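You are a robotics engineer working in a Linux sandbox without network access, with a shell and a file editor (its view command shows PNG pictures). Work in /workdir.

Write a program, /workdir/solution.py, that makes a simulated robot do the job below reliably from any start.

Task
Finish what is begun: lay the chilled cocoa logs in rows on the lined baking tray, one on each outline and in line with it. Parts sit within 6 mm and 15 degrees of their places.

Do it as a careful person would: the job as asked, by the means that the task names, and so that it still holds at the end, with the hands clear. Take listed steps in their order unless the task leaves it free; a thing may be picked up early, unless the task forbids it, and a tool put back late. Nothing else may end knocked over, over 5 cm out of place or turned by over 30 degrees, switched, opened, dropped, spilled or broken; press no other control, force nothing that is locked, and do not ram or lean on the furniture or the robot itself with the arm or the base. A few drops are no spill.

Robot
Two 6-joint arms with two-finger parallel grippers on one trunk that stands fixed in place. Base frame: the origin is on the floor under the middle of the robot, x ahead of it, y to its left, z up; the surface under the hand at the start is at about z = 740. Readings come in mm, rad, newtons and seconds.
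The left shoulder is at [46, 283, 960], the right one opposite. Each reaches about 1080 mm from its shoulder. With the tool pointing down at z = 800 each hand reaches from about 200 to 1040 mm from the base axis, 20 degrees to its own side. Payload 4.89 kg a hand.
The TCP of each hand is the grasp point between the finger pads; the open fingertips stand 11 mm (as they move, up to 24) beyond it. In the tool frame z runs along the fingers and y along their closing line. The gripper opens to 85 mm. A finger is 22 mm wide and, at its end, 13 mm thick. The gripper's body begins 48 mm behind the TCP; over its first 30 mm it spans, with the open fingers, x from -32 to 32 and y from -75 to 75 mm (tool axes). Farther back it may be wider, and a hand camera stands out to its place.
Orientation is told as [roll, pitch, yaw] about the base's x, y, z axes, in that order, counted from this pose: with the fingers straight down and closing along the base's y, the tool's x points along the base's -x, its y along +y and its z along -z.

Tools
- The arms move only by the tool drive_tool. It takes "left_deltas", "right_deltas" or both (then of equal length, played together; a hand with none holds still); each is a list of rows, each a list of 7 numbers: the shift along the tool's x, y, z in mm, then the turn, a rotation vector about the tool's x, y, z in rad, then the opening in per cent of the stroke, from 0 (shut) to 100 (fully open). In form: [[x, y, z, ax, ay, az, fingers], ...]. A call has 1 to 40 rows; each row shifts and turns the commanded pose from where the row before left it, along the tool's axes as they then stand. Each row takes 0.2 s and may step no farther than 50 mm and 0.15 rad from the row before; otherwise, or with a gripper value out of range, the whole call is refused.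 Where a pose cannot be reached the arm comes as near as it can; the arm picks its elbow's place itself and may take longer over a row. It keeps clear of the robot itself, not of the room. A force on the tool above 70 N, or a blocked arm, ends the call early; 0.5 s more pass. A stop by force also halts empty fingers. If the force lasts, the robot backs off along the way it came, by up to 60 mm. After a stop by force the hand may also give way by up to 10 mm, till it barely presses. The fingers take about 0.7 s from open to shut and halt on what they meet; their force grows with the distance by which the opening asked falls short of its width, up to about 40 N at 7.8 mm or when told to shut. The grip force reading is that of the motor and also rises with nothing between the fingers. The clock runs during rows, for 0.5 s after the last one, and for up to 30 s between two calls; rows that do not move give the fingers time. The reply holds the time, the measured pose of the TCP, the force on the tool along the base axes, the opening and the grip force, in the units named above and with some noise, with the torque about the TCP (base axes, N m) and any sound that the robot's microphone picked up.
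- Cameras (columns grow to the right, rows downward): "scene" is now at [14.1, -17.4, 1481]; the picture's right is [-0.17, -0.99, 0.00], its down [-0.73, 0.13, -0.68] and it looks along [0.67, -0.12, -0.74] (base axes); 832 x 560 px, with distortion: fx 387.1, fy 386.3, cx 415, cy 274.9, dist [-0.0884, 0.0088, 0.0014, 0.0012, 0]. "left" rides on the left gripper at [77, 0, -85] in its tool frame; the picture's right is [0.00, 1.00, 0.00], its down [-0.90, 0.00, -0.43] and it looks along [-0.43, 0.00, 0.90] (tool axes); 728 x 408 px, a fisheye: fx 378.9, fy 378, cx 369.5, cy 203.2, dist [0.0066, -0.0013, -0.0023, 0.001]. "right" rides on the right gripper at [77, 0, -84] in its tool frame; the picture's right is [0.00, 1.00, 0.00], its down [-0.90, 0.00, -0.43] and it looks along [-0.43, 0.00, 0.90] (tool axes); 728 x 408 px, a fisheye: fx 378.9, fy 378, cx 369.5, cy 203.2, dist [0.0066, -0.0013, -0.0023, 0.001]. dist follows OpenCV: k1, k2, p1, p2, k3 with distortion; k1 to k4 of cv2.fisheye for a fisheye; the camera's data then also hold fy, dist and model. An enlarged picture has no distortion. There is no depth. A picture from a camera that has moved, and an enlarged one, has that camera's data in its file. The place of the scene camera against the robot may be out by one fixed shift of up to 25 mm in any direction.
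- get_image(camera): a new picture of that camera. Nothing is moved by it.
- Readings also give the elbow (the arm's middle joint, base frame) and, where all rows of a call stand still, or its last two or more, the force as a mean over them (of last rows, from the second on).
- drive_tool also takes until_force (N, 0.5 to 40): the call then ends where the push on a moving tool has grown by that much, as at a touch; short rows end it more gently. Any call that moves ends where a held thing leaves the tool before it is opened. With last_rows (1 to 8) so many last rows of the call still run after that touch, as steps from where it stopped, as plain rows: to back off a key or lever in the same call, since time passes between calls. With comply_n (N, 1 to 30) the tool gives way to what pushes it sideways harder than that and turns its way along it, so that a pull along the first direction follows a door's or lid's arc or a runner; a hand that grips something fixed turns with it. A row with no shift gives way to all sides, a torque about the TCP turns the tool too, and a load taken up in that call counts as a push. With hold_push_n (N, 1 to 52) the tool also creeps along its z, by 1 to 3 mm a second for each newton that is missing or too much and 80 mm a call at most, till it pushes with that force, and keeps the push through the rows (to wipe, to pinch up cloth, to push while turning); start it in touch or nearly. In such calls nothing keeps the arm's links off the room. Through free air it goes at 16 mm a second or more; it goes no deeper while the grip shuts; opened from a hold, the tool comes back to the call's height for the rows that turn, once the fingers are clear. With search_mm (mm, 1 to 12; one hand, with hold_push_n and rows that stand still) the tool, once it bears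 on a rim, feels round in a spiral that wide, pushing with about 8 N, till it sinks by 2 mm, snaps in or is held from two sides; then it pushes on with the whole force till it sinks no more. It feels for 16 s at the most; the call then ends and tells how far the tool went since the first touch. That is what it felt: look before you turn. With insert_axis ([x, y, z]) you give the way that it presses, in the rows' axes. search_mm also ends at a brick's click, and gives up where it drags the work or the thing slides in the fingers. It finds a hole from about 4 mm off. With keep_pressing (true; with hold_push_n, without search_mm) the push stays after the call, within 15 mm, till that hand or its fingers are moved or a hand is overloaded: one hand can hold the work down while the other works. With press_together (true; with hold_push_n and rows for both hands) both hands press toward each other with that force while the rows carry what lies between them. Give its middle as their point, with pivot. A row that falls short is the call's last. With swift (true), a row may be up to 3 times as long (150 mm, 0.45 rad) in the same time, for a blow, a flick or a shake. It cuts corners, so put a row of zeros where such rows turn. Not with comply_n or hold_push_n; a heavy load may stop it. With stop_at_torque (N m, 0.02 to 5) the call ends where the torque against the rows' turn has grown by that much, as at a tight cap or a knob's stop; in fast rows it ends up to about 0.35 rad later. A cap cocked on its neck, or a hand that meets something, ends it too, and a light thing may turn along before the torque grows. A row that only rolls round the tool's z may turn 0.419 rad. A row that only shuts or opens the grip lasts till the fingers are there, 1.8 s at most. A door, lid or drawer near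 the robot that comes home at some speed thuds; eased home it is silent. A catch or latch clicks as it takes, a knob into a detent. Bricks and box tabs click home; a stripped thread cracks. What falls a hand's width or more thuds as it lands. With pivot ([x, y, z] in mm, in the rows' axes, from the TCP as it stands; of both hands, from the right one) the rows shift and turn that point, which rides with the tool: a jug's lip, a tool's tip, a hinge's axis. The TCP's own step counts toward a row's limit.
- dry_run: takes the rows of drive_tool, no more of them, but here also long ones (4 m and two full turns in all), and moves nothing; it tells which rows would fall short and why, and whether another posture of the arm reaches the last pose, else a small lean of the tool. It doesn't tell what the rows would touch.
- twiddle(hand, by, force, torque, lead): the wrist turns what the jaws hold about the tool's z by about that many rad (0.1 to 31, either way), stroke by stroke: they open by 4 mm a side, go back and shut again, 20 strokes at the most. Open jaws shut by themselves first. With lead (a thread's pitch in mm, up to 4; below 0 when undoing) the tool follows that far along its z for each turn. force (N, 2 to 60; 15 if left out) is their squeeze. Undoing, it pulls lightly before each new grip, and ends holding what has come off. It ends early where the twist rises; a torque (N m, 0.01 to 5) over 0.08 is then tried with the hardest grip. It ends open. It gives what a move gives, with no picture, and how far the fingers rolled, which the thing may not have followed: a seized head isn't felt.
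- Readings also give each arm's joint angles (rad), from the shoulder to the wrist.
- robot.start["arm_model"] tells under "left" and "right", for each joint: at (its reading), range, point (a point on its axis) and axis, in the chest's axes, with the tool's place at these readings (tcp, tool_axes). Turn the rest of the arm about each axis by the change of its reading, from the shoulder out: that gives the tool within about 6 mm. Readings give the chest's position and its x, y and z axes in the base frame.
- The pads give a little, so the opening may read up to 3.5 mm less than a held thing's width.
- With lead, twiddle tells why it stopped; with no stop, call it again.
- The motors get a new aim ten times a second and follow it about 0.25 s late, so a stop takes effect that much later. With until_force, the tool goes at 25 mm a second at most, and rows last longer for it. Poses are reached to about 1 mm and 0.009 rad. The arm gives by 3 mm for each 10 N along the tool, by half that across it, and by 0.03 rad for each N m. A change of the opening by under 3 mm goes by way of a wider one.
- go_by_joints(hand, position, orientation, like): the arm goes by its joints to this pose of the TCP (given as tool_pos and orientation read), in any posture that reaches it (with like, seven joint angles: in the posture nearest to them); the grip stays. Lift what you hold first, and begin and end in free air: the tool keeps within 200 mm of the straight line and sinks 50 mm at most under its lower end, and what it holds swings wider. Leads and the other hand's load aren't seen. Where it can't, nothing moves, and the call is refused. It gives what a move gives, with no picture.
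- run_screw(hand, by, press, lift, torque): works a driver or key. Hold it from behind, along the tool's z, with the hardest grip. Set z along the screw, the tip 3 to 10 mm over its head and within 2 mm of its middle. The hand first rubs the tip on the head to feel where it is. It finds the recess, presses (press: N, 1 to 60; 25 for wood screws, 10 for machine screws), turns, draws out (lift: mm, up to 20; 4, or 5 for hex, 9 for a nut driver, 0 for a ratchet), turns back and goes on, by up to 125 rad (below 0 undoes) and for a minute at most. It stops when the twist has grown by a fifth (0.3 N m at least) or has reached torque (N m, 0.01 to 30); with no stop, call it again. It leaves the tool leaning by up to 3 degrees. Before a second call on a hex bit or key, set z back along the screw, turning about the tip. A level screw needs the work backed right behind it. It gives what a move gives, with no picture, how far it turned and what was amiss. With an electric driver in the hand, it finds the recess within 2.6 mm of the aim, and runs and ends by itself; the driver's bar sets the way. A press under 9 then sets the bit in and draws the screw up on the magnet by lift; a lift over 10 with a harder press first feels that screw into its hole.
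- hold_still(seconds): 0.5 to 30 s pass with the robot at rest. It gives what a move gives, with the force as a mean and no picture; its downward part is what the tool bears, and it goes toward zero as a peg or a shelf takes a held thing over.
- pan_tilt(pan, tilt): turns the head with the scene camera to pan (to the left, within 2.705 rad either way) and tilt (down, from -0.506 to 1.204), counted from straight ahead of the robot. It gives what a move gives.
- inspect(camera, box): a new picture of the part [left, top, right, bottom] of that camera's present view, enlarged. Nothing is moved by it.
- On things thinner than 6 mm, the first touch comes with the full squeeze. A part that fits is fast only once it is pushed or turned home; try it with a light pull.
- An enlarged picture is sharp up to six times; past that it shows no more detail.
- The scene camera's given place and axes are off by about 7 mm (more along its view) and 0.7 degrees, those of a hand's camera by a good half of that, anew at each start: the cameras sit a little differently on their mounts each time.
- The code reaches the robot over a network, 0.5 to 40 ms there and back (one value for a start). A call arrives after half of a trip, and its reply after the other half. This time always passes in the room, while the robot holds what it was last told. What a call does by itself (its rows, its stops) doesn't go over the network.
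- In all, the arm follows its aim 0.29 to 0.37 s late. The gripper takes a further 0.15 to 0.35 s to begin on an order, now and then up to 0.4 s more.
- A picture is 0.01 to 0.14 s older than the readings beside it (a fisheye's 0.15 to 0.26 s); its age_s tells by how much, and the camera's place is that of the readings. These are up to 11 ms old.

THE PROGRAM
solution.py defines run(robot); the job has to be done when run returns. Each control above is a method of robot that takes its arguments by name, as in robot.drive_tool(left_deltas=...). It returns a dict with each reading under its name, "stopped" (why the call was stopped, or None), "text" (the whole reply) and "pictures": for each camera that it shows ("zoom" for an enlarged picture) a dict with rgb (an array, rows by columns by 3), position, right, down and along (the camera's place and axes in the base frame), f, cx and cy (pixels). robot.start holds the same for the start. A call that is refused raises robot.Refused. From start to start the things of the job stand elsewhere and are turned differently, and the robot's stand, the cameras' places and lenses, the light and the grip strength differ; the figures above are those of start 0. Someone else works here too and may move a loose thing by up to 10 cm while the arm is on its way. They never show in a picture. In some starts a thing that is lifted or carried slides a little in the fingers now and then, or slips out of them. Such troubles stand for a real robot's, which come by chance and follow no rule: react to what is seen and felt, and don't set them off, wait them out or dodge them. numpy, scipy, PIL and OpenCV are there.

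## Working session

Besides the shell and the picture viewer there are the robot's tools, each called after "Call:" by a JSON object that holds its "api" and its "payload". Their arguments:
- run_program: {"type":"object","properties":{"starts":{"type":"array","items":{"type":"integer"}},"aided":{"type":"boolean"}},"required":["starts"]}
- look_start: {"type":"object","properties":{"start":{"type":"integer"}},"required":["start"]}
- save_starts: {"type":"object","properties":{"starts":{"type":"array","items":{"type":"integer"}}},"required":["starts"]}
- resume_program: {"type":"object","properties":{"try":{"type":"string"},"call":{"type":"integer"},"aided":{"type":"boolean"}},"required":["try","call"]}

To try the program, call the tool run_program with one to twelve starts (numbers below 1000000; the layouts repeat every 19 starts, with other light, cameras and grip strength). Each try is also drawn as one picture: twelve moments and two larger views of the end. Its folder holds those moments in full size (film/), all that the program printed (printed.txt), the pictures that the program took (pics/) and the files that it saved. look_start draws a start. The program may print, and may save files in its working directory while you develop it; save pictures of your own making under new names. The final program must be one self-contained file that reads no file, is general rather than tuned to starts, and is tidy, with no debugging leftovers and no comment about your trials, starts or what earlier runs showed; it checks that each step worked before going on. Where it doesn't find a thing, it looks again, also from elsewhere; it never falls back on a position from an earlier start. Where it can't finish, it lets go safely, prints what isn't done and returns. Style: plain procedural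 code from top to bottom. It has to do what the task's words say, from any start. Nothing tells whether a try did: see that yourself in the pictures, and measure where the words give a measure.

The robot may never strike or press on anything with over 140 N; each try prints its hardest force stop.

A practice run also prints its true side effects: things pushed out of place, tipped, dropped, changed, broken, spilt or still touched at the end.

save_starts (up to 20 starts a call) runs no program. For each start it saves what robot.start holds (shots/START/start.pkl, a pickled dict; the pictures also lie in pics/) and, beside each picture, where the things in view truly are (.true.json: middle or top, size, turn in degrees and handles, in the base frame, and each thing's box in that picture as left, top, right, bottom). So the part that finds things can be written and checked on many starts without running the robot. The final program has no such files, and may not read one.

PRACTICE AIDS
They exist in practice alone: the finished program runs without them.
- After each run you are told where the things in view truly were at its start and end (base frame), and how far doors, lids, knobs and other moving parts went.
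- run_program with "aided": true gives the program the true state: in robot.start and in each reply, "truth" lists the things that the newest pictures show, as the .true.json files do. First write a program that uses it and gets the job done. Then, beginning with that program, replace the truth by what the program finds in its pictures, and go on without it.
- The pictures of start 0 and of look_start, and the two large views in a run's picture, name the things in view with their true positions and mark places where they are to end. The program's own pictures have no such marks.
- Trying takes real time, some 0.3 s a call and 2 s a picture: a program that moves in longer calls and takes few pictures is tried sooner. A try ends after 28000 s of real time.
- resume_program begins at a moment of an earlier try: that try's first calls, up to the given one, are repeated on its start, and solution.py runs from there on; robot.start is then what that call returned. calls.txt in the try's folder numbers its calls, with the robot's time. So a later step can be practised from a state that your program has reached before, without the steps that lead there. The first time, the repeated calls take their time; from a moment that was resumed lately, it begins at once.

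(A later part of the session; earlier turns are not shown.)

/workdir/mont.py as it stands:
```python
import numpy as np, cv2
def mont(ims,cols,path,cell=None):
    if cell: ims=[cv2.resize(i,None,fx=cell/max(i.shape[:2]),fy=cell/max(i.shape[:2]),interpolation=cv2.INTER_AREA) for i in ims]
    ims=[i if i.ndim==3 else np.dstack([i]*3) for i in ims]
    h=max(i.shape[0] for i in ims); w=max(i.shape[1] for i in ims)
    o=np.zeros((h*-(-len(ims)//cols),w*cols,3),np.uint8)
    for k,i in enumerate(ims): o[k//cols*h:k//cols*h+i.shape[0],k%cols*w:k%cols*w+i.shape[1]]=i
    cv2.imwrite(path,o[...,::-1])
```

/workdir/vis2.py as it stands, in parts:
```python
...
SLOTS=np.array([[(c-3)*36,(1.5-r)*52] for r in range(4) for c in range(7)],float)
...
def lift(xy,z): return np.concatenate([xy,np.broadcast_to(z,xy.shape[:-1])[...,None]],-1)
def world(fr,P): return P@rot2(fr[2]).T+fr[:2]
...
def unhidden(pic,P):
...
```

View /workdir/pics/t.png

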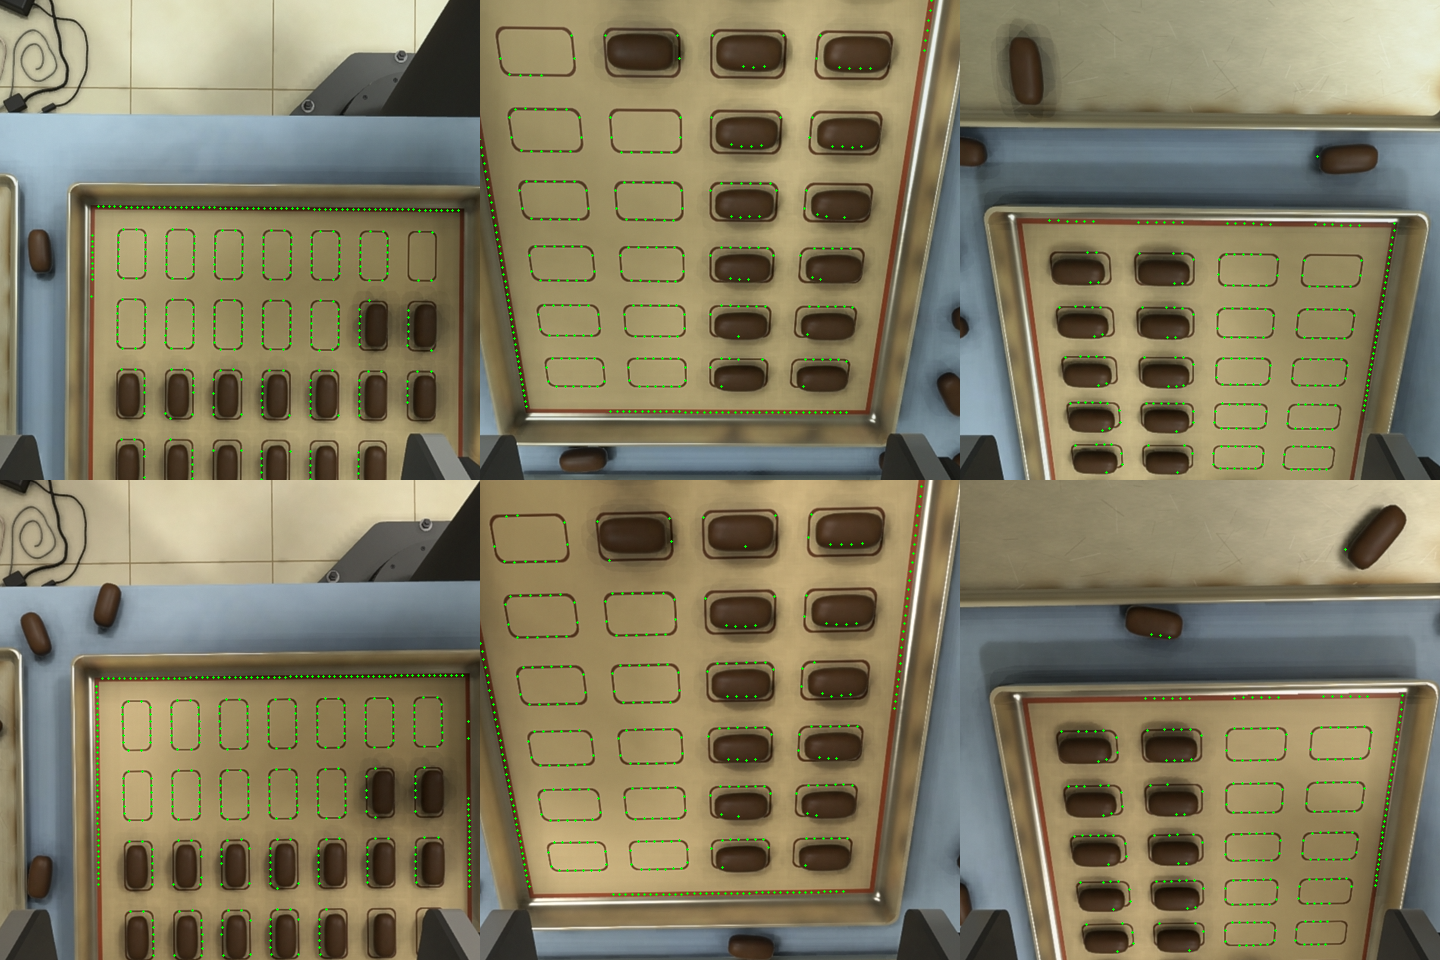

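```bash
cd /workdir; cat > t3.py <<'EOF'
from vis2 import *
import pickle
np.set_printoptions(precision=2,suppress=True,linewidth=190)
D=pickle.load(open('cal.pkl','rb'))
def col(p,fr,P,z):
    ok,uv=unhidden(p,lift(world(fr,np.array(P,float)),z))
    if not ok.any(): return np.full(3,np.nan)
    uv=np.round(uv[ok]).astype(int); c=np.median(p['rgb'][uv[:,1],uv[:,0]],0)+4
    return np.array([c[1],np.log(c[0]/c[1]),np.log(c[2]/c[0])])
for st,(d,fr,z) in D.items():
    if st in (8,16): continue
    for k in 'CB':
        p=d[k]
        print(st,k,'log',col(p,fr,SLOTS[:14],755),'liner',col(p,fr,SLOTS[16:],744),'table',col(p,fr,[[x,160] for x in range(-100,200,10)]+[[165,y] for y in range(-100,100,10)],740),'flat',col(p,fr,[[210,y] for y in range(-100,100,10)],742))
EOF
python3 t3.py
```

```text
0 C log [54.5   0.3  -0.66] liner [187.5    0.12  -0.41] table [149.    -0.11   0.18] flat [134.     0.05  -0.28]
0 B log [47.5   0.31 -0.68] liner [171.     0.12  -0.4 ] table [117.    -0.08   0.15] flat [142.5    0.06  -0.25]
5 C log [53.5   0.25 -0.5 ] liner [184.5    0.09  -0.31] table [143.    -0.16   0.29] flat [145.     0.03  -0.17]
5 B log [53.5   0.26 -0.48] liner [169.     0.1   -0.31] table [118.    -0.14   0.29] flat [166.5    0.03  -0.14]
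6 C log [68.5   0.29 -0.59] liner [212.     0.11  -0.36] table [195.    -0.12   0.22] flat [159.     0.05  -0.23]
6 B log [61.    0.28 -0.57] liner [194.5    0.1   -0.35] table [149.5   -0.12   0.23] flat [164.5    0.04  -0.19]
7 C log [45.    0.25 -0.48] liner [142.5    0.07  -0.29] table [110.    -0.17   0.34] flat [130.     0.    -0.11]
7 B log [44.    0.26 -0.43] liner [144.     0.06  -0.26] table [84.   -0.14  0.3 ] flat [139.     0.    -0.08]
10 C log [49.5   0.3  -0.68] liner [158.5    0.16  -0.53] table [135.    -0.08   0.1 ] flat [154.     0.09  -0.35]
10 B log [41.    0.31 -0.71] liner [138.     0.15  -0.52] table [105.    -0.08   0.09] flat [160.     0.07  -0.3 ]
12 C log [53.    0.37 -0.8 ] liner [162.5    0.18  -0.6 ] table [150.    -0.04   0.02] flat [142.     0.12  -0.43]
12 B log [66.    0.36 -0.79] liner [176.     0.18  -0.58] table [156.    -0.04   0.02] flat [nan nan nan]
13 C log [51.    0.27 -0.59] liner [180.5    0.08  -0.34] table [143.    -0.15   0.26] flat [120.5    0.03  -0.23]
13 B log [52.5   0.24 -0.54] liner [186.5    0.07  -0.32] table [127.5   -0.15   0.26] flat [nan nan nan]
14 C log [55.    0.3  -0.62] liner [138.     0.14  -0.48] table [160.    -0.12   0.2 ] flat [152.     0.06  -0.27]
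14 B log [58.    0.3  -0.63] liner [147.5    0.13  -0.46] table [118.    -0.1    0.19] flat [146.5    0.06  -0.27]
17 C log [67.    0.26 -0.5 ] liner [170.5    0.09  -0.34] table [190.    -0.14   0.29] flat [183.     0.03  -0.14]
17 B log [71.5   0.27 -0.49] liner [184.5    0.09  -0.32] table [175.5   -0.14   0.29] flat [nan nan nan]
18 C log [56.5   0.31 -0.63] liner [163.     0.14  -0.46] table [142.    -0.1    0.18] flat [172.     0.08  -0.26]
18 B log [60.    0.31 -0.62] liner [165.     0.14  -0.46] table [131.    -0.09   0.17] flat [180.5    0.07  -0.24]
```

```bash
cd /workdir
cat > p1_head.py <<'EOF'
"""Lay the loose cocoa logs on the empty outlines of the lined baking tray.

Lengths are in mm and angles in rad. A flat pose is [x, y, angle] in the base frame.
"""
from types import SimpleNamespace

import cv2
import numpy as np
from scipy.ndimage import gaussian_filter1d, map_coordinates
from scipy.spatial.transform import Rotation

# The things. Heights count from the table top.
LOG = np.array([16.0, 8.0, 7.5])        # half length, width and height
SLOTS = np.array([[(c - 3) * 36.0, (1.5 - r) * 52.0] for r in range(4) for c in range(7)])
OUTLINE = (10.2, 18.2)                  # half sizes of the printed lines
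BORDER = (137.5, 112.6)
TRAY = SimpleNamespace(half=(147.5, 123.0), rim=28.0, floor=3.7, slope=8.5)
SHEET = SimpleNamespace(half=(145.0, 100.0), rim=10.0, floor=2.0, slope=9.0)    # the flat supply tray

# The robot.
DOWN = np.diag([-1.0, 1.0, -1.0])       # tool axes at orientation zero
CAMERA = np.array([77.0, 0.0, -85.0])   # place of a hand camera in the tool frame
STROKE = 85.0
TABLE_GUESS = 740.0

# The map of the table.
MAP_CENTRE, MAP_HALF, MAP_STEP = np.array([600.0, 0.0]), (560, 840), 2.0


class Trouble(Exception):
    """The job cannot go on."""


# ---------------------------------------------------------------- geometry

def turn(angle):
    return np.array([[np.cos(angle), -np.sin(angle)], [np.sin(angle), np.cos(angle)]])


def heading(angle):
    return np.array([np.cos(angle), np.sin(angle)])


def to_base(pose, points):
    return np.asarray(points) @ turn(pose[2]).T + pose[:2]


def to_local(pose, points):
    return (np.asarray(points) - pose[:2]) @ turn(pose[2])


def at_height(points, z):
    points = np.asarray(points, float)
    return np.concatenate([points, np.broadcast_to(z, points.shape[:-1])[..., None]], -1)


def axis_angle(angle):
    """The smallest turn that is equal to this one for a thing with two like ends."""
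    return (angle + np.pi / 2) % np.pi - np.pi / 2


def depth_in(pose, half, points):
    """How far points lie inside a rectangle; below zero outside of it."""
    return (np.asarray(half) - np.abs(to_local(pose, points))).min(-1)


def rectangle(half, step, corner):
    """Points on the straight sides of a rounded rectangle, and their normals."""
    points, normals = [], []
    for k in (0, 1):
        span = half[1 - k] - corner
        for side in (-1, 1):
            for t in np.linspace(-span, span, int(2 * span / step) + 1):
                points.append(np.roll([side * half[k], t], k))
                normals.append(np.roll([side, 0.0], k))
    return np.array(points), np.array(normals)


def liner_lines():
    points, normals = rectangle(OUTLINE, 4.5, 5.4)
    edge, edge_normals = rectangle(BORDER, 4, 6)
    return (np.vstack([points + slot for slot in SLOTS] + [edge]),
            np.vstack([normals] * len(SLOTS) + [edge_normals]))


LINES, LINE_NORMALS = liner_lines()


def solve(misses, start, spread, noise):
    """Robust least squares; spread tells how far each unknown may lie from its start."""
    start, spread = np.array(start, float), np.array(spread, float)
    x = start.copy()
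    for scale in noise * np.array([16, 8, 4, 2, 1, 1, 1]):
        e = misses(x)
        jac = np.stack([(misses(x + d * 1e-3) - e) / 1e-3 for d in np.diag(spread)], 1)
        w = 1 / (scale ** 2 + e ** 2)
        x = x - spread * np.linalg.solve(jac.T @ (jac * w[:, None]) + np.eye(len(x)),
                                         jac.T @ (w * e) + (x - start) / spread)
    return x


def tip_length(width):
    """How far the fingertips stand beyond the TCP at this opening."""
    return np.sqrt(57.15 ** 2 - (width / 2 - 6) ** 2) - 33.0


EOF
cat > p2_vision.py <<'EOF'
# ---------------------------------------------------------------- pictures

def project(pic, points):
    """The pixels of points in an enlarged picture or in one of the scene camera."""
    d = points - pic["position"]
    depth = d @ pic["along"]
    x, y = d @ pic["right"] / np.maximum(depth, 1), d @ pic["down"] / np.maximum(depth, 1)
    r2 = x * x + y * y
    if pic.get("dist") is not None:
        k = pic["dist"]
        s = 1 + r2 * (k[0] + r2 * (k[1] + r2 * k[4]))
        x, y = (x * s + 2 * k[2] * x * y + k[3] * (r2 + 2 * x * x),
                y * s + 2 * k[3] * x * y + k[2] * (r2 + 2 * y * y))
    pixels = np.stack([pic["cx"] + pic["f"] * x, pic["cy"] + pic.get("fy", pic["f"]) * y], -1)
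    return np.where(((depth > 1) & (r2 < 3))[..., None], pixels, -100.0)


def unproject(pic, pixels, z):
    """Where the rays of an enlarged picture's pixels meet the level z."""
    rays = (pic["along"] + np.outer(pixels[:, 0] - pic["cx"], pic["right"]) / pic["f"]
            + np.outer(pixels[:, 1] - pic["cy"], pic["down"]) / pic["f"])
    return pic["position"][:2] + rays[:, :2] * (z - pic["position"][2]) / rays[:, 2:]


def remounted(pic, mount):
    """The picture with its camera shifted by mount[:3] and turned by mount[3:], in its own axes."""
    axes = np.array([pic["right"], pic["down"], pic["along"]]).T
    right, down, along = (axes @ Rotation.from_rotvec(mount[3:6]).as_matrix()).T
    return dict(pic, position=pic["position"] + axes @ mount[:3], right=right, down=down, along=along)


def sight(pic, points):
    """The pixels of points, and whether they are in the picture and clear of the fingers."""
    pixels = project(pic, points)
    rows, cols = pic["rgb"].shape[:2]
    seen = (pixels >= 1).all(-1) & (pixels <= [cols - 2, rows - 2]).all(-1)
    if "tool" in pic:
        place, axes, width, holding = pic["tool"]
        eye, ray = (pic["position"] - place) @ axes, (points - pic["position"]) @ axes
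        tip = tip_length(width) + 5
        t = (tip - eye[2]) / np.maximum(ray[..., 2], 1e-6)
        x, y = eye[0] + t * ray[..., 0], eye[1] + t * ray[..., 1]
        seen &= (x > (24 if holding else 13)) | (np.abs(y) < width / 2 - 9)
    return pixels, seen


def grid(centre, half, step):
    x, y = np.meshgrid(np.arange(-half[0], half[0], step), np.arange(-half[1], half[1], step))
    return np.stack([x, y], -1) + centre


def flatten(pic, points, z):
    """Brightness, redness and blueness (all logarithmic) at a grid on the level z, and what is seen."""
    pixels, seen = sight(pic, at_height(points, z))
    rgb = cv2.remap(pic["rgb"], pixels.astype(np.float32), None, cv2.INTER_LINEAR, borderMode=cv2.BORDER_REPLICATE)
    red, green, blue = np.log(cv2.GaussianBlur(rgb.astype(np.float32), (0, 0), 0.7) + 4).transpose(2, 0, 1)
    return green, red - green, blue - red, seen


def disc(size):
    return cv2.getStructuringElement(cv2.MORPH_ELLIPSE, (int(size) | 1,) * 2)


def darkness(bright, size):
    """How much darker than its surroundings whatever is narrower than size pixels is."""
    return cv2.morphologyEx(bright, cv2.MORPH_CLOSE, disc(size)) - bright


def opened(mask, size):
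    return cv2.morphologyEx(mask.astype(np.uint8), cv2.MORPH_OPEN, disc(size))


def best_match(layers, angles):
    """Slide and turn templates over images. Each layer is an image, template points (px) and weights."""
    reach = int(max(np.linalg.norm(points, axis=1).max() for _, points, _ in layers)) + 2
    best = (-np.inf, None, None)
    for angle in angles:
        score = 0
        for image, points, weights in layers:
            kernel = np.zeros((2 * reach + 1,) * 2, np.float32)
            col, row = (np.round(points @ turn(angle).T).astype(int) + reach).T
            np.add.at(kernel, (row, col), weights)
            score = score + cv2.filter2D(image.astype(np.float32), -1, kernel, borderType=cv2.BORDER_CONSTANT)
        if score.max() > best[0]:
            best = (score.max(), np.unravel_index(score.argmax(), score.shape), angle)
    return best


def trace(pic, mix, points, normals, z, reach, ridge):
    """Search along each normal for a dark line (ridge) or for a fall of the colour mix.

    Gives the places found, the strength there and whether the place could be seen.
    """
    steps = np.arange(-reach - 2.5, reach + 2.6, 0.25)
    pixels, seen = sight(pic, at_height(points[:, None] + normals[:, None] * steps[:, None], z))
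    values = sum(weight * np.log(4 + map_coordinates(pic["rgb"][..., k], pixels.T[::-1], np.float32, order=1).T)
                 for k, weight in enumerate(mix) if weight)
    values = gaussian_filter1d(values, 2, axis=1)
    if ridge:
        response = np.minimum(values[:, :-20], values[:, 20:]) - values[:, 10:-10]
    else:
        response = values[:, 7:-13] - values[:, 13:-7]
    response = gaussian_filter1d(response, 1.5, axis=1)
    n, top = np.arange(len(points)), response.argmax(1)
    inner = np.clip(top, 1, response.shape[1] - 2)
    a, b, c = response[n, inner - 1], response[n, inner], response[n, inner + 1]
    offset = steps[10 + inner] + 0.25 * np.clip((a - c) / (2 * np.minimum(a - 2 * b + c, -1e-9)), -1, 1)
    return points + normals * offset[:, None], np.where(top == inner, b, 0), seen.all(1)


def table_tint(pic, centre, z):
    """Redness and blueness of the table, the bluest large thing around the tray."""
    _, red, blue, seen = flatten(pic, grid(centre, (250, 250), 3.0), z)
    low, high = np.percentile(blue[seen], [75, 92])
    table = seen & (blue >= low) & (blue <= high)
    return np.median(red[table]), np.median(blue[table])


# ---------------------------------------------------------------- the baking tray

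def rough_tray(pic):
    """Middle and direction of the rows of laid logs in a scene picture, or None."""
    points = grid(MAP_CENTRE, MAP_HALF, MAP_STEP)
    bright, _, _, seen = flatten(pic, points, TABLE_GUESS + 8)
    _, _, stats, centres = cv2.connectedComponentsWithStats(opened((darkness(bright, 17) > 0.55) & seen, 5))
    area = stats[:, cv2.CC_STAT_AREA] * MAP_STEP ** 2
    blobs = points[0, 0] + centres[(area > 200) & (area < 1000)] * MAP_STEP
    most, found = 7, None
    for first in blobs:
        for d in blobs - first:
            scale = np.linalg.norm(d) / 108
            if abs(scale - 1) < 0.07:
                angle = np.arctan2(d[1], d[0])
                cells = to_local([*first, angle], blobs) / (np.array([36, 52]) * scale)
                on = (np.abs(cells - cells.round()) * [36, 52] < 7).all(1) & (np.abs(cells - [3, 0]) < [3.5, 2.5]).all(1)
                if on.sum() > most:
                    most, found = on.sum(), np.array([*np.median(blobs[on], 0), angle])
    return found


def search_liner(pic, centre, z, tint, angles):
    """The pose at which the liner's print matches best, with no table showing through it."""
    points = grid(centre, (270, 270), 1.0)
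    bright, _, blue, seen = flatten(pic, points, z)
    lines = np.minimum(darkness(bright, 7), 0.35) * cv2.erode(seen.astype(np.uint8), disc(9))
    lines = cv2.GaussianBlur(lines, (0, 0), 1.8) - cv2.GaussianBlur(lines, (0, 0), 6)
    edge, normals = rectangle(BORDER, 4, 0)
    inside = np.vstack([edge - normals * d for d in (4, 12, 20)])
    _, (row, col), angle = best_match([(lines[::2, ::2], LINES / 2, 1 / len(LINES)),
                                       ((seen & (blue > tint[1] - 0.2))[::2, ::2], inside / 2, -0.2 / len(inside))],
                                      angles)
    return np.array([*points[2 * row, 2 * col], angle])


def liner_marks(pic, pose, z, reach):
    """Which points of the print were found, their pixels, and how many were in view."""
    places, strength, seen = trace(pic, (0, 1, 0), to_base(pose, LINES), LINE_NORMALS @ turn(pose[2]).T, z, reach, True)
    found = np.flatnonzero(seen & (strength > 0.1))
    return found, project(pic, at_height(places[found], z)), seen.sum()


def liner_misses(pic, pose, z, found, pixels):
    return ((to_local(pose, unproject(pic, pixels, z)) - LINES[found]) * LINE_NORMALS[found]).sum(1)


def fit_liner(pic, pose, z, z_spread=0.5):
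    """Refine the liner's pose and level. Gives both and the share of the print in view that fits."""
    x = np.array([*pose, z])
    for reach in (5, 4, 2.5):
        found, pixels, in_view = liner_marks(pic, x[:3], x[3], reach)
        if len(found) < 25:
            return pose, z, 0.0
        x = solve(lambda v: liner_misses(pic, v[:3], v[3], found, pixels), x, [5, 5, 0.05, z_spread], 0.5)
    return x[:3], x[3], (np.abs(liner_misses(pic, x[:3], x[3], found, pixels)) < 0.8).sum() / in_view


def fit_mount(views, z, z_spread):
    """The hand camera's mount error and the liner's pose and level, from (picture, pose, level) views."""
    x = start = np.array([0, 0, 0, 0, 0, 0, *views[0][1], z])
    marks = [liner_marks(pic, pose, level, 3)[:2] for pic, pose, level in views]
    for _ in range(2):
        def misses(v):
            return np.concatenate([liner_misses(remounted(view[0], v), v[6:9], v[9], *mark)
                                   for view, mark in zip(views, marks)])
        x = solve(misses, start, [2, 2, 2, 0.002, 0.002, 0.002, 10, 10, 0.1, z_spread], 0.4)
        error = np.median(np.abs(misses(x)))
        marks = [liner_marks(remounted(view[0], x), x[6:9], x[9], 2)[:2] for view in views]
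    return x[:6], x[6:9], x[9], error


# ---------------------------------------------------------------- the supply tray and the logs

def fit_sheet(pics, pose, z):
    """Refine the supply tray's pose from its rim. Gives it and the share of the rim in view that fits."""
    edge, normals = rectangle(SHEET.half, 4, 8)
    for reach in (8, 3):
        traces = [trace(pic, (1, 0, -1), to_base(pose, edge), normals @ turn(pose[2]).T, z, reach, False) for pic in pics]
        places, strength, seen = (np.concatenate(part) for part in zip(*traces))
        found = np.flatnonzero(seen & (strength > 0.06))

        def misses(v):
            return ((to_local(v, places[found]) - edge[found % len(edge)]) * normals[found % len(edge)]).sum(1)
        pose = solve(misses, pose, [2, 2, 0.02], 0.7)
    return pose, (np.abs(misses(pose)) < 1.5).sum() / seen.sum() if seen.sum() > 10 else 1.0


def silhouette(pic, log, z):
    """Points and normals of a log's outline as this camera sees it, on the level of the log's middle."""
    power = 3.2
    t = np.linspace(0, 2 * np.pi, 48, endpoint=False)
    flat = np.stack([np.cos(t), np.sin(t)], 1)
    normals = np.sign(flat) * np.abs(flat) ** (power - 1) / LOG[:2]
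    normals /= np.linalg.norm(normals, axis=1, keepdims=True)
    slant = -to_local(log, pic["position"][:2]) / (z - pic["position"][2])
    scaled = np.column_stack([normals, -normals @ slant]) * LOG
    q = power / (power - 1)
    touch = LOG * np.sign(scaled) * (np.abs(scaled) / np.linalg.norm(scaled, q, axis=1, keepdims=True)) ** (q - 1)
    return to_base(log, touch[:, :2] - touch[:, 2:] * slant), normals @ turn(log[2]).T


def fit_log(pic, log, z):
    """Refine a log's pose on its outline. Gives it and the share of the outline that fits."""
    for reach in (4, 2.5, 2):
        points, normals = silhouette(pic, log, z)
        places, strength, seen = trace(pic, (1, -1.25, -0.25), points, normals, z, reach, False)
        good = seen & (strength > 0.08)
        own, own_normals = to_local(log, points)[good], (normals @ turn(log[2]))[good]

        def misses(v):
            return ((to_local(v, places[good]) - own) * own_normals).sum(1)
        log = solve(misses, log, [3, 3, 0.2], 0.5)
    return log, (np.abs(misses(log)) < 1.2).sum() / len(points)


def find_logs(pic, centre, half, tint, level):
    """The poses of the logs in a square of the table; level gives the height of the ground at a point."""
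    points = grid(centre, (half, half), 1.0)
    bright, red, _, seen = flatten(pic, points, level(centre) + LOG[2])
    brown = opened(seen & (red - tint[0] > 0.27) & (darkness(bright, 41) > 0.4), 7)
    count, labels, stats, _ = cv2.connectedComponentsWithStats(brown)
    shape = grid((0.5, 0.5), (16, 8), 1.0).reshape(-1, 2)
    weights = np.maximum(1.1 - np.abs(shape / LOG[:2]) ** 2, 0).prod(1)
    logs = []
    for label in range(1, count):
        left, top, width, height, area = stats[label]
        blob = (labels[top:top + height, left:left + width] == label).astype(np.uint8)
        while 200 < blob.sum() < 3000:
            cover, (row, col), angle = best_match([(cv2.GaussianBlur(blob.astype(np.float32), (0, 0), 2, borderType=cv2.BORDER_CONSTANT), shape, weights / weights.sum())],
                                                  np.radians(np.arange(0, 180, 12)))
            log = np.array([*points[top + row, left + col], angle])
            log, share = fit_log(pic, log, level(log[:2]) + LOG[2])
            blob[depth_in(log, LOG[:2] + 2, points[top:top + height, left:left + width]) > 0] = 0
            blob[row, col] = 0
            blob = opened(blob, 7)
            if cover < 0.45 or share < 0.3:
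                break
            logs.append(np.array([*log, share, cover]))
    return logs


EOF
cat > t4.py <<'EOF'
exec(open('p1_head.py').read()+open('p2_vision.py').read())
import pickle,time,json
np.set_printoptions(precision=2,suppress=True,linewidth=170)
out={}
for st in range(19):
    s=pickle.load(open(f'shots/{st}/start.pkl','rb'))
    T=np.array([t['centre'] for t in json.load(open(f'shots/{st}/pics/000_scene.true.json'))['things']])
    C=T[:14].mean(0)[:2]+(T[7:14].mean(0)-T[:7].mean(0))[:2]
    rough=rough_tray(s['pictures']['scene'])
    try: d=pickle.load(open(f'runs/005_start{st}/survey.pkl','rb'))
    except: print(st,rough[:2]-C,np.degrees(rough[2]).round()); continue
    for p in d.values(): p['tool']=(*p['tool'],p['w'],False)
    t=time.time()
    tint=table_tint(d['C'],rough[:2],740)
    pose=search_liner(d['C'],rough[:2],744,tint,rough[2]+np.radians(np.arange(-9,10,1.5)))
    views=[];info=[]
    for k in 'CAB':
        p,z,sh=fit_liner(d[k],pose,744,10)
        if sh<0.5: 
            p=search_liner(d[k],pose[:2],views[0][2],tint,[pose[2]]); p,z,sh=fit_liner(d[k],p,views[0][2],10); print('  re')
        views.append((d[k],p,z)); info.append(sh)
    m,pose,z,err=fit_mount(views,744,5)
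    m2,pose2,z2,err2=fit_mount(views,743.7,0.01)
    print(st,rough[:2]-C,np.array(tint),np.array(info),m[:3],np.degrees(m[3:6]),pose[:2]-C,pose2[:2]-C,np.degrees(pose[2]).round(2),z.round(2),err.round(3),err2.round(3),round(time.time()-t,1))
    if np.sin(pose2[2])>0: pose2[2]-=np.pi
    out[st]=({k:remounted(p,m2) for k,p in d.items()},pose2,tint,T)
pickle.dump(out,open('cal.pkl','wb'))
EOF
python3 t4.py
```

```text
0 [46.29 47.15] [-0.1   0.17] [0.7  0.76 0.61] [1.93 1.01 1.3 ] [ 0.39 -0.01  0.08] [-0.28  0.98] [-0.39  0.82] 134.77 744.65 0.083 0.096 1.2
1 [23.32 39.18] 135.0
2 [45.72 41.36] 136.0
3 [38.4  52.56] -45.0
4 [18.4  67.01] 135.0
5 [50.55 41.61] [-0.14  0.28] [0.76 0.82 0.68] [-2.7  -1.02 -6.37] [ 0.08  0.2  -0.07] [ 0.62 -0.07] [0.69 0.02] 135.08 743.33 0.101 0.102 1.2
6 [ 6.8  30.51] [-0.11  0.21] [0.84 0.85 0.81] [ 1.6   3.04 -8.52] [ 0.26 -0.08 -0.11] [-0.37 -0.17] [-0.65 -0.23] 135.02 745.38 0.095 0.121 1.2
7 [73.58 57.97] [-0.17  0.34] [0.71 0.77 0.6 ] [ 0.64  0.25 -1.59] [-0.09 -0.02  0.11] [-0.    0.37] [-0.13  0.03] 135.04 745.05 0.091 0.12 1.1
  re
8 [40.07 27.66] [-0.14  0.21] [0.82 0.82 0.74] [ 3.49 -1.54 -7.47] [-0.25  0.21  0.03] [ 0.65 -0.44] [ 0.47 -0.59] 135.1 744.44 0.068 0.088 1.3
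9 [22.98 56.17] 135.0
  re
  re
10 [ 29.93 -20.94] [-0.09  0.11] [0.88 0.84 0.81] [ 1.57 -4.06  0.27] [ 0.11  0.36 -0.56] [ 0.47 -0.01] [ 0.43 -0.01] 90.09 743.84 0.077 0.079 1.8
11 [18.86 52.51] -45.0
12 [20.23 53.86] [-0.04  0.03] [0.78 0.76 0.71] [ 0.17 -0.94 -0.23] [ 0.08 -0.03 -0.11] [-0.89  0.17] [-0.91  0.15] 135.17 743.94 0.067 0.068 1.2
13 [ 3.96 56.21] [-0.15  0.26] [0.8  0.8  0.76] [ 2.63 -1.75 -0.3 ] [-0.26  0.14 -0.12] [-0.06 -1.39] [-0.16 -1.46] 135.05 744.84 0.087 0.099 1.2
14 [24.53 37.4 ] [-0.11  0.19] [0.68 0.73 0.64] [-1.16  1.86 -3.75] [-0.12  0.35 -0.25] [-0.29 -0.05] [-0.56 -0.23] 135.12 745.24 0.079 0.111 1.2
15 [65.98 33.71] 136.0
16 [43.11 33.5 ] [-0.1   0.16] [0.81 0.83 0.74] [-0.08 -0.03 -6.51] [-0.27  0.16 -0.13] [-0.46 -0.01] [-0.73 -0.28] 135.19 744.92 0.081 0.111 1.4
  re
  re
17 [10.37 51.51] [-0.14  0.3 ] [0.84 0.83 0.8 ] [-2.88  1.86 -2.44] [-0.03 -0.46  0.22] [-0.39 -0.43] [-0.56 -0.52] 134.98 745.32 0.077 0.117 2.1
  re
18 [46.33 51.7 ] [-0.08  0.16] [0.86 0.84 0.8 ] [2.38 1.91 2.89] [-0.33  0.08  0.18] [-0.62  0.12] [-0.63  0.11] 134.99 743.74 0.074 0.074 1.8
```

```bash
cd /workdir; cat > t5.py <<'EOF'
exec(open('p1_head.py').read()+open('p2_vision.py').read())
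import pickle,time,json
from mont import *
np.set_printoptions(precision=2,suppress=True,linewidth=170)
D=pickle.load(open('cal.pkl','rb'))
def dims(pics,pose,half,z):
    x=np.array([*pose,*half,z])
    for reach in (6,3,2):
        obs=[]
        edge,normals=rectangle(x[3:5],4,10)
        for p in pics:
            pl,s,seen=trace(p,(1,0,-1),to_base(x[:3],edge),normals@turn(x[2]).T,x[5],reach,False)
            g=seen&(s>0.06); obs.append((p,project(p,at_height(pl[g],x[5])),normals[g]))
        def m(v): return np.concatenate([(to_local(v[:3],unproject(p,uv,v[5]))*n).sum(1)-np.abs(n)@v[3:5] for p,uv,n in obs])
        x=solve(m,x,[3,3,.03,3,3,5],0.5)
    return x,np.median(np.abs(m(x)))
def search_sheet(blue,seen,points,tray,tint):
    known=seen&(depth_in(tray,TRAY.half,points)<-8)
    image=np.where(blue>tint[1]-0.2,-1.,1.)*known
    edge,normals=rectangle(SHEET.half,8,0)
    ring=np.vstack([edge-normals*d for d in (4,12,30,-4,-12)])
    w=np.repeat([1,1,1,-1.5,-1.5],len(edge))/(6*len(edge))
    sc,(row,col),a=best_match([(image[::2,::2],ring/4,w)],np.radians(np.arange(0,180,2.5)))
    return sc,np.array([*points[2*row,2*col],a])
for st,(d,tray,tint,T) in D.items():
    t=time.time()
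    pts=grid(MAP_CENTRE,MAP_HALF,MAP_STEP)
    _,_,blue,seen=flatten(d['F'],pts,745)
    sc,sheet=search_sheet(blue,seen,pts,tray,tint)
    sheet,sh=fit_sheet([d['F'],d['G']],sheet,750)
    t1=time.time()-t
    print(st,round(sc,2),round(sh,2),round(t1,1),to_local(tray,sheet[:2]),*dims([d[k] for k in 'FGACB'],sheet,SHEET.half,750)[0][3:].round(1),'|',*dims([d[k] for k in 'FGACB'],tray,TRAY.half,768)[0][3:].round(1))
    def level(p): return 743.7 if depth_in(tray,TRAY.half,p)>0 else 742 if depth_in(sheet,SHEET.half,p)>0 else 740
    D[st]=(d,tray,tint,T,sheet)
pickle.dump(D,open('cal2.pkl','wb'))
EOF
python3 t5.py
cat > t6.py <<'EOF'
exec(open('p1_head.py').read()+open('p2_vision.py').read())
import pickle,time,json
from mont import *
np.set_printoptions(precision=2,suppress=True,linewidth=170)
D=pickle.load(open('cal2.pkl','rb'))
ims=[]
for st,(d,tray,tint,T,sheet) in D.items():
    def level(p): return 743.7 if depth_in(tray,TRAY.half,p)>0 else 742 if depth_in(sheet,SHEET.half,p)>0 else 740
    line=f'{st} '
    for k in 'CABFG':
        p=d[k]; t=time.time()
        c=unproject(p,np.array([[364.,300]]),740)[0]
        L=np.array(find_logs(p,c,330,tint,level))
        loc=to_local(tray,L[:,:2]); dist=np.linalg.norm(loc[:,None]-SLOTS,axis=2); on=dist.min(1)<8
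        e=loc[on]-SLOTS[dist.argmin(1)[on]]; a=np.degrees(axis_angle(L[on,2]-tray[2]-np.pi/2))
        line+=f'| {k} {on.sum()}+{(~on).sum()} '+(f'{np.abs(e).max():.1f}mm {np.abs(a).max():.1f}d ' if on.any() else '')+f's{L[:,3].min():.2f} '
        if k in 'F':
            im=p['rgb'].copy()
            for l in L:
                z=level(l[:2])+7.5
                uv=project(p,at_height(silhouette(p,l[:3],z)[0],z)); cv2.polylines(im,[np.round(uv*8).astype(np.int32)],True,(0,255,0) if l[3]>0.6 else (255,0,0),1,cv2.LINE_AA,3)
            ims.append(im[60:640])
    print(line,round(time.time()-t,1))
mont(ims[:6],3,'pics/t.png',600)
EOF
python3 t6.py
```

```text
0 0.9 0.93 2.1 [284.89  15.06] 145.4 100.6 750.1 | 148.7 124.9 764.4
5 0.92 1.0 2.0 [290.39  10.39] 144.7 100.5 751.2 | 147.9 123.8 767.6
6 0.9 1.0 2.0 [290.09   8.84] 145.3 100.4 749.9 | 150.6 125.3 763.9
7 0.85 0.9 1.8 [275.95   6.18] 145.4 100.7 750.4 | 150.6 125.8 764.0
8 0.9 0.97 1.9 [290.76   9.34] 145.0 100.2 750.8 | 150.4 125.4 764.0
10 0.97 0.94 1.7 [290.42   9.83] 144.9 100.2 750.4 | 147.8 124.3 766.8
12 0.92 0.9 1.8 [290.52  10.34] 144.3 99.8 751.9 | 150.7 125.9 763.4
13 0.89 1.0 1.7 [290.52   9.24] 145.1 100.5 750.2 | 150.5 125.1 763.8
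14 0.9 0.97 1.8 [290.66   8.  ] 145.5 100.8 749.3 | 148.1 124.5 766.5
16 0.88 0.93 1.8 [290.69   8.57] 145.0 100.1 751.1 | 150.4 125.3 764.3
17 0.92 0.99 1.8 [290.11   8.7 ] 145.2 100.3 750.0 | 150.5 125.4 763.9
18 0.9 0.95 1.8 [275.67  -1.05] 144.9 100.0 751.4 | 146.7 123.6 768.1
0 | C 15+5 1.0mm 3.8d s0.60 | A 16+5 1.4mm 8.9d s0.50 | B 16+2 1.3mm 16.2d s0.50 | F 8+10 1.7mm 3.4d s0.48 | G 0+10 s0.31  0.9
5 | C 15+6 1.0mm 4.3d s0.42 | A 13+5 0.8mm 5.7d s0.56 | B 16+3 1.6mm 13.9d s0.58 | F 7+9 1.7mm 1.7d s0.50 | G 0+12 s0.33  0.8
6 | C 13+2 4.3mm 6.4d s0.54 | A 15+2 1.4mm 8.7d s0.65 | B 16+1 6.2mm 40.2d s0.38 | F 10+10 1.0mm 5.8d s0.40 | G 0+10 s0.46  0.8
7 | C 15+3 1.1mm 4.9d s0.33 | A 13+4 1.4mm 5.1d s0.42 | B 16+2 1.5mm 18.7d s0.46 | F 7+10 6.1mm 1.8d s0.38 | G 0+11 s0.38  0.8
8 | C 14+5 0.9mm 2.0d s0.35 | A 13+4 0.9mm 5.2d s0.50 | B 16+7 1.1mm 13.0d s0.56 | F 8+9 4.1mm 26.7d s0.33 | G 0+13 s0.33  0.8
10 | C 14+2 2.4mm 8.3d s0.60 | A 13+2 1.4mm 8.9d s0.38 | B 16+4 0.8mm 7.0d s0.69 | F 7+9 1.1mm 10.5d s0.38 | G 0+10 s0.31  0.7
12 | C 15+2 0.9mm 2.5d s0.58 | A 16+4 1.3mm 7.8d s0.46 | B 16+1 1.0mm 12.3d s0.56 | F 10+11 1.4mm 7.4d s0.46 | G 1+11 3.9mm 0.9d s0.40  1.0
13 | C 15+3 0.8mm 2.9d s0.54 | A 16+3 1.2mm 6.1d s0.56 | B 16+3 1.2mm 6.5d s0.58 | F 11+11 7.2mm 5.6d s0.38 | G 2+8 1.5mm 1.4d s0.50  0.8
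14 | C 14+3 1.0mm 4.5d s0.48 | A 16+3 1.8mm 9.2d s0.40 | B 16+4 1.5mm 17.6d s0.50 | F 9+11 0.6mm 1.9d s0.44 | G 0+13 s0.35  0.9
16 | C 14+7 0.9mm 4.1d s0.33 | A 13+4 1.0mm 5.3d s0.54 | B 16+6 1.1mm 13.4d s0.58 | F 7+10 2.1mm 5.5d s0.42 | G 0+9 s0.62  0.8
17 | C 15+4 3.7mm 7.1d s0.33 | A 16+3 1.2mm 6.2d s0.42 | B 16+4 1.1mm 6.6d s0.54 | F 10+10 1.5mm 5.3d s0.50 | G 2+11 1.5mm 0.3d s0.31  1.1
18 | C 15+2 2.3mm 11.2d s0.58 | A 16+6 2.5mm 7.0d s0.56 | B 16+3 1.0mm 6.2d s0.50 | F 8+12 1.2mm 4.5d s0.42 | G 0+10 s0.42  0.9
```

View /workdir/pics/t.png

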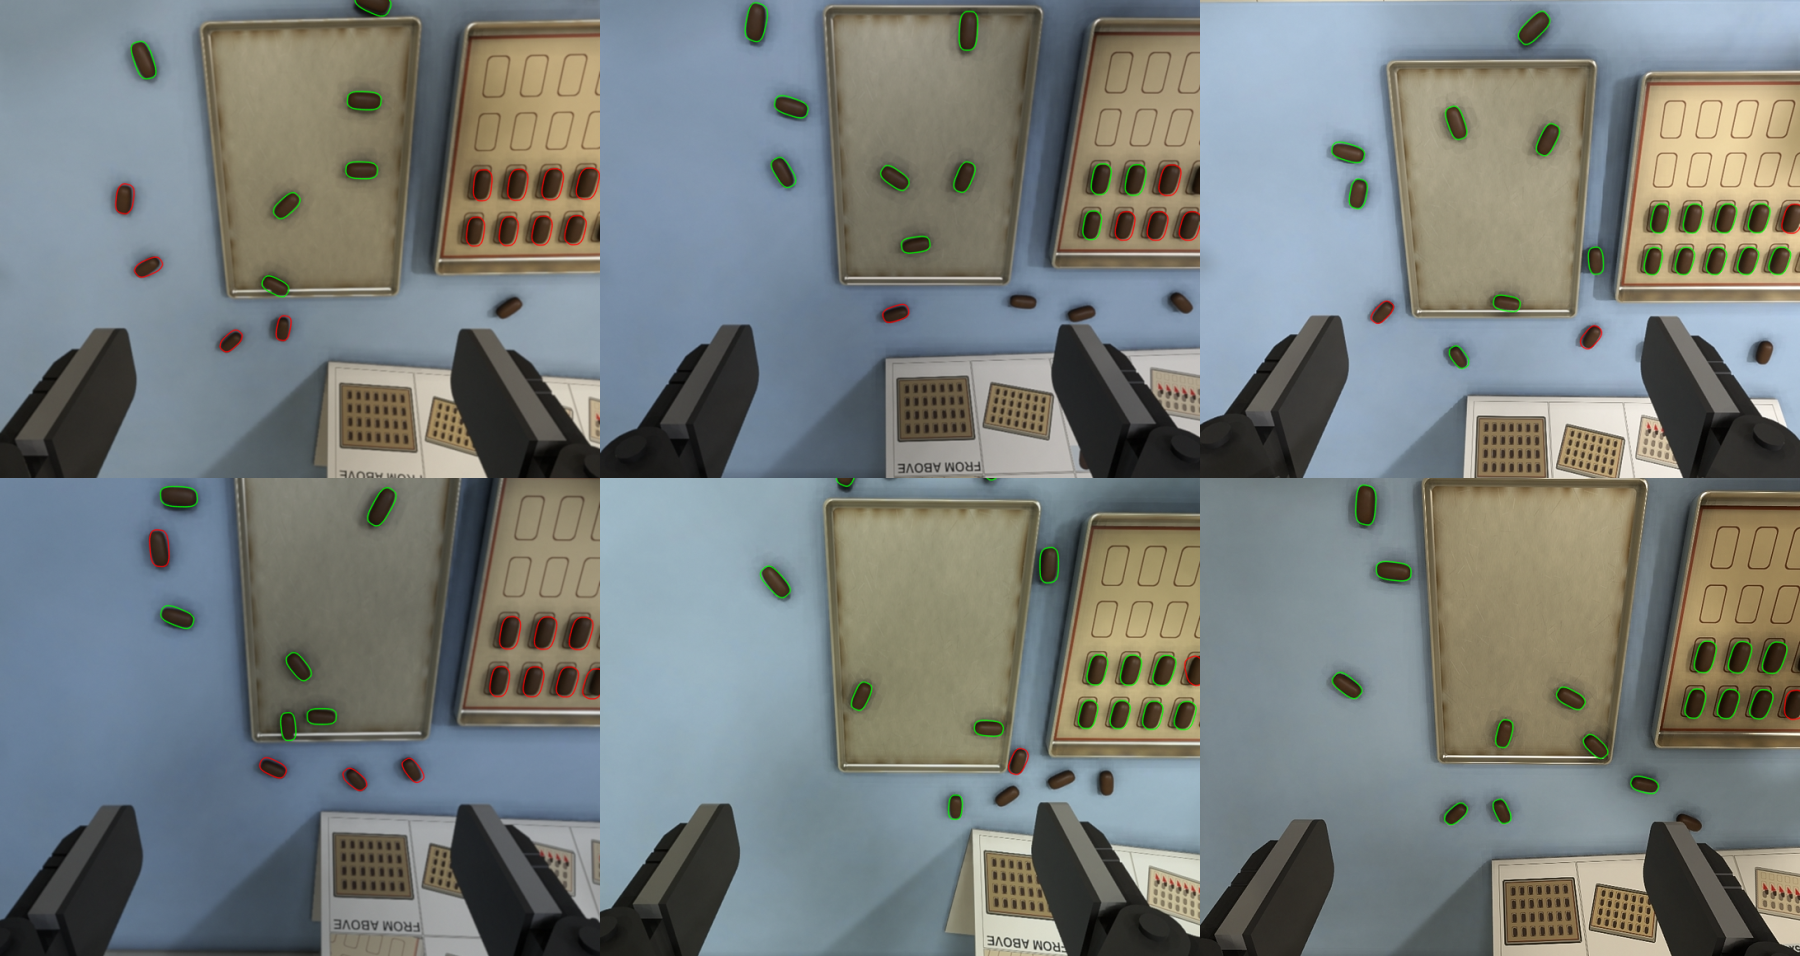

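```bash
cd /workdir; cat > t7.py <<'EOF'
exec(open('p1_head.py').read()+open('p2_vision.py').read())
import pickle,time,json
from mont import *
np.set_printoptions(precision=2,suppress=True,linewidth=170)
D=pickle.load(open('cal2.pkl','rb'))
def sup(n,v,form):
    a,b,c,p,e=v[:5]; q=p/(p-1); f=e/(e-1); X,Y,Z=(np.abs(n)*[a,b,c]).T+1e-9
    if form==0: return (X**q+(Y**f+Z**f)**(q/f))**(1/q)
    if form==1: return ((X**q+Y**q)**(f/q)+Z**f)**(1/f)
    if form==2: # rounded box radius p
        return (np.abs(n)*[a-p,b-p,c-p]).sum(1)+p*np.linalg.norm(n,axis=1)
ims=[]
for st in (10,12,17,18):
    d,tray,tint,T,sheet=D[st]
    obs=[]
    for k in 'CAB':
        p=d[k]
        for s in SLOTS[:16]:
            log=np.array([*to_base(tray,s),tray[2]+np.pi/2]); z=751.2
            pts,nr=silhouette(p,log,z)
            pl,sg,seen=trace(p,(1,-1.25,-0.25),pts-nr*0.7,nr,z,2.5,False); g=seen&(sg>0.1)
            slant=-to_local(log,p['position'][:2])/(z-p['position'][2]); n2=(nr@turn(log[2]))[g]
            obs.append((np.column_stack([n2,-n2@slant]),(to_local(log,pl[g])*n2).sum(1)))
            if st==17 and k!='C' and tuple(s) in (tuple(SLOTS[0]),tuple(SLOTS[6]),tuple(SLOTS[15])):
                c=project(p,np.array([*log[:2],z])).astype(int); im=cv2.resize(p['rgb'][c[1]-40:c[1]+40,c[0]-50:c[0]+50],None,fx=3,fy=3,interpolation=cv2.INTER_CUBIC)
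                for q in project(p,at_height(pl[g],z)): cv2.circle(im,tuple(((q-c+[50.5,40.5])*3).astype(int)),1,(0,255,0),-1)
                ims.append(im)
    N=np.vstack([o[0] for o in obs]); H=np.concatenate([o[1] for o in obs])
    for form in (0,1,2):
        m=lambda v:sup(N,v,form)+N[:,2]*v[5]-H
        v=solve(m,[16,8,7.5,3,2.5,0],[1,1,1,.5,.5,1],0.4); print(st,form,v,np.median(np.abs(m(v))).round(3))
mont(ims,6,'pics/t.png')
EOF
python3 t7.py
```

```text
10 0 [15.48  7.46  7.15  3.62  2.75 -0.25] 0.143
10 1 [15.51  7.4   6.82  3.66  3.08 -0.25] 0.141
10 2 [15.52  7.23  7.46  6.18  2.5  -0.22] 0.192
12 0 [15.35  7.38  6.63  3.53  2.9  -0.26] 0.166
12 1 [15.39  7.34  6.29  3.53  3.24 -0.26] 0.165
12 2 [15.41  7.14  7.32  6.21  2.5  -0.19] 0.209
17 0 [15.46  7.45  6.81  3.55  3.   -0.08] 0.201
17 1 [15.5   7.42  6.34  3.51  3.44 -0.07] 0.205
17 2 [15.49  7.2   7.49  6.18  2.5  -0.07] 0.236
18 0 [15.51  7.52  6.99  3.57  2.83 -0.21] 0.173
18 1 [15.54  7.46  6.62  3.59  3.19 -0.21] 0.173
18 2 [15.55  7.27  7.46  6.23  2.5  -0.14] 0.216
```

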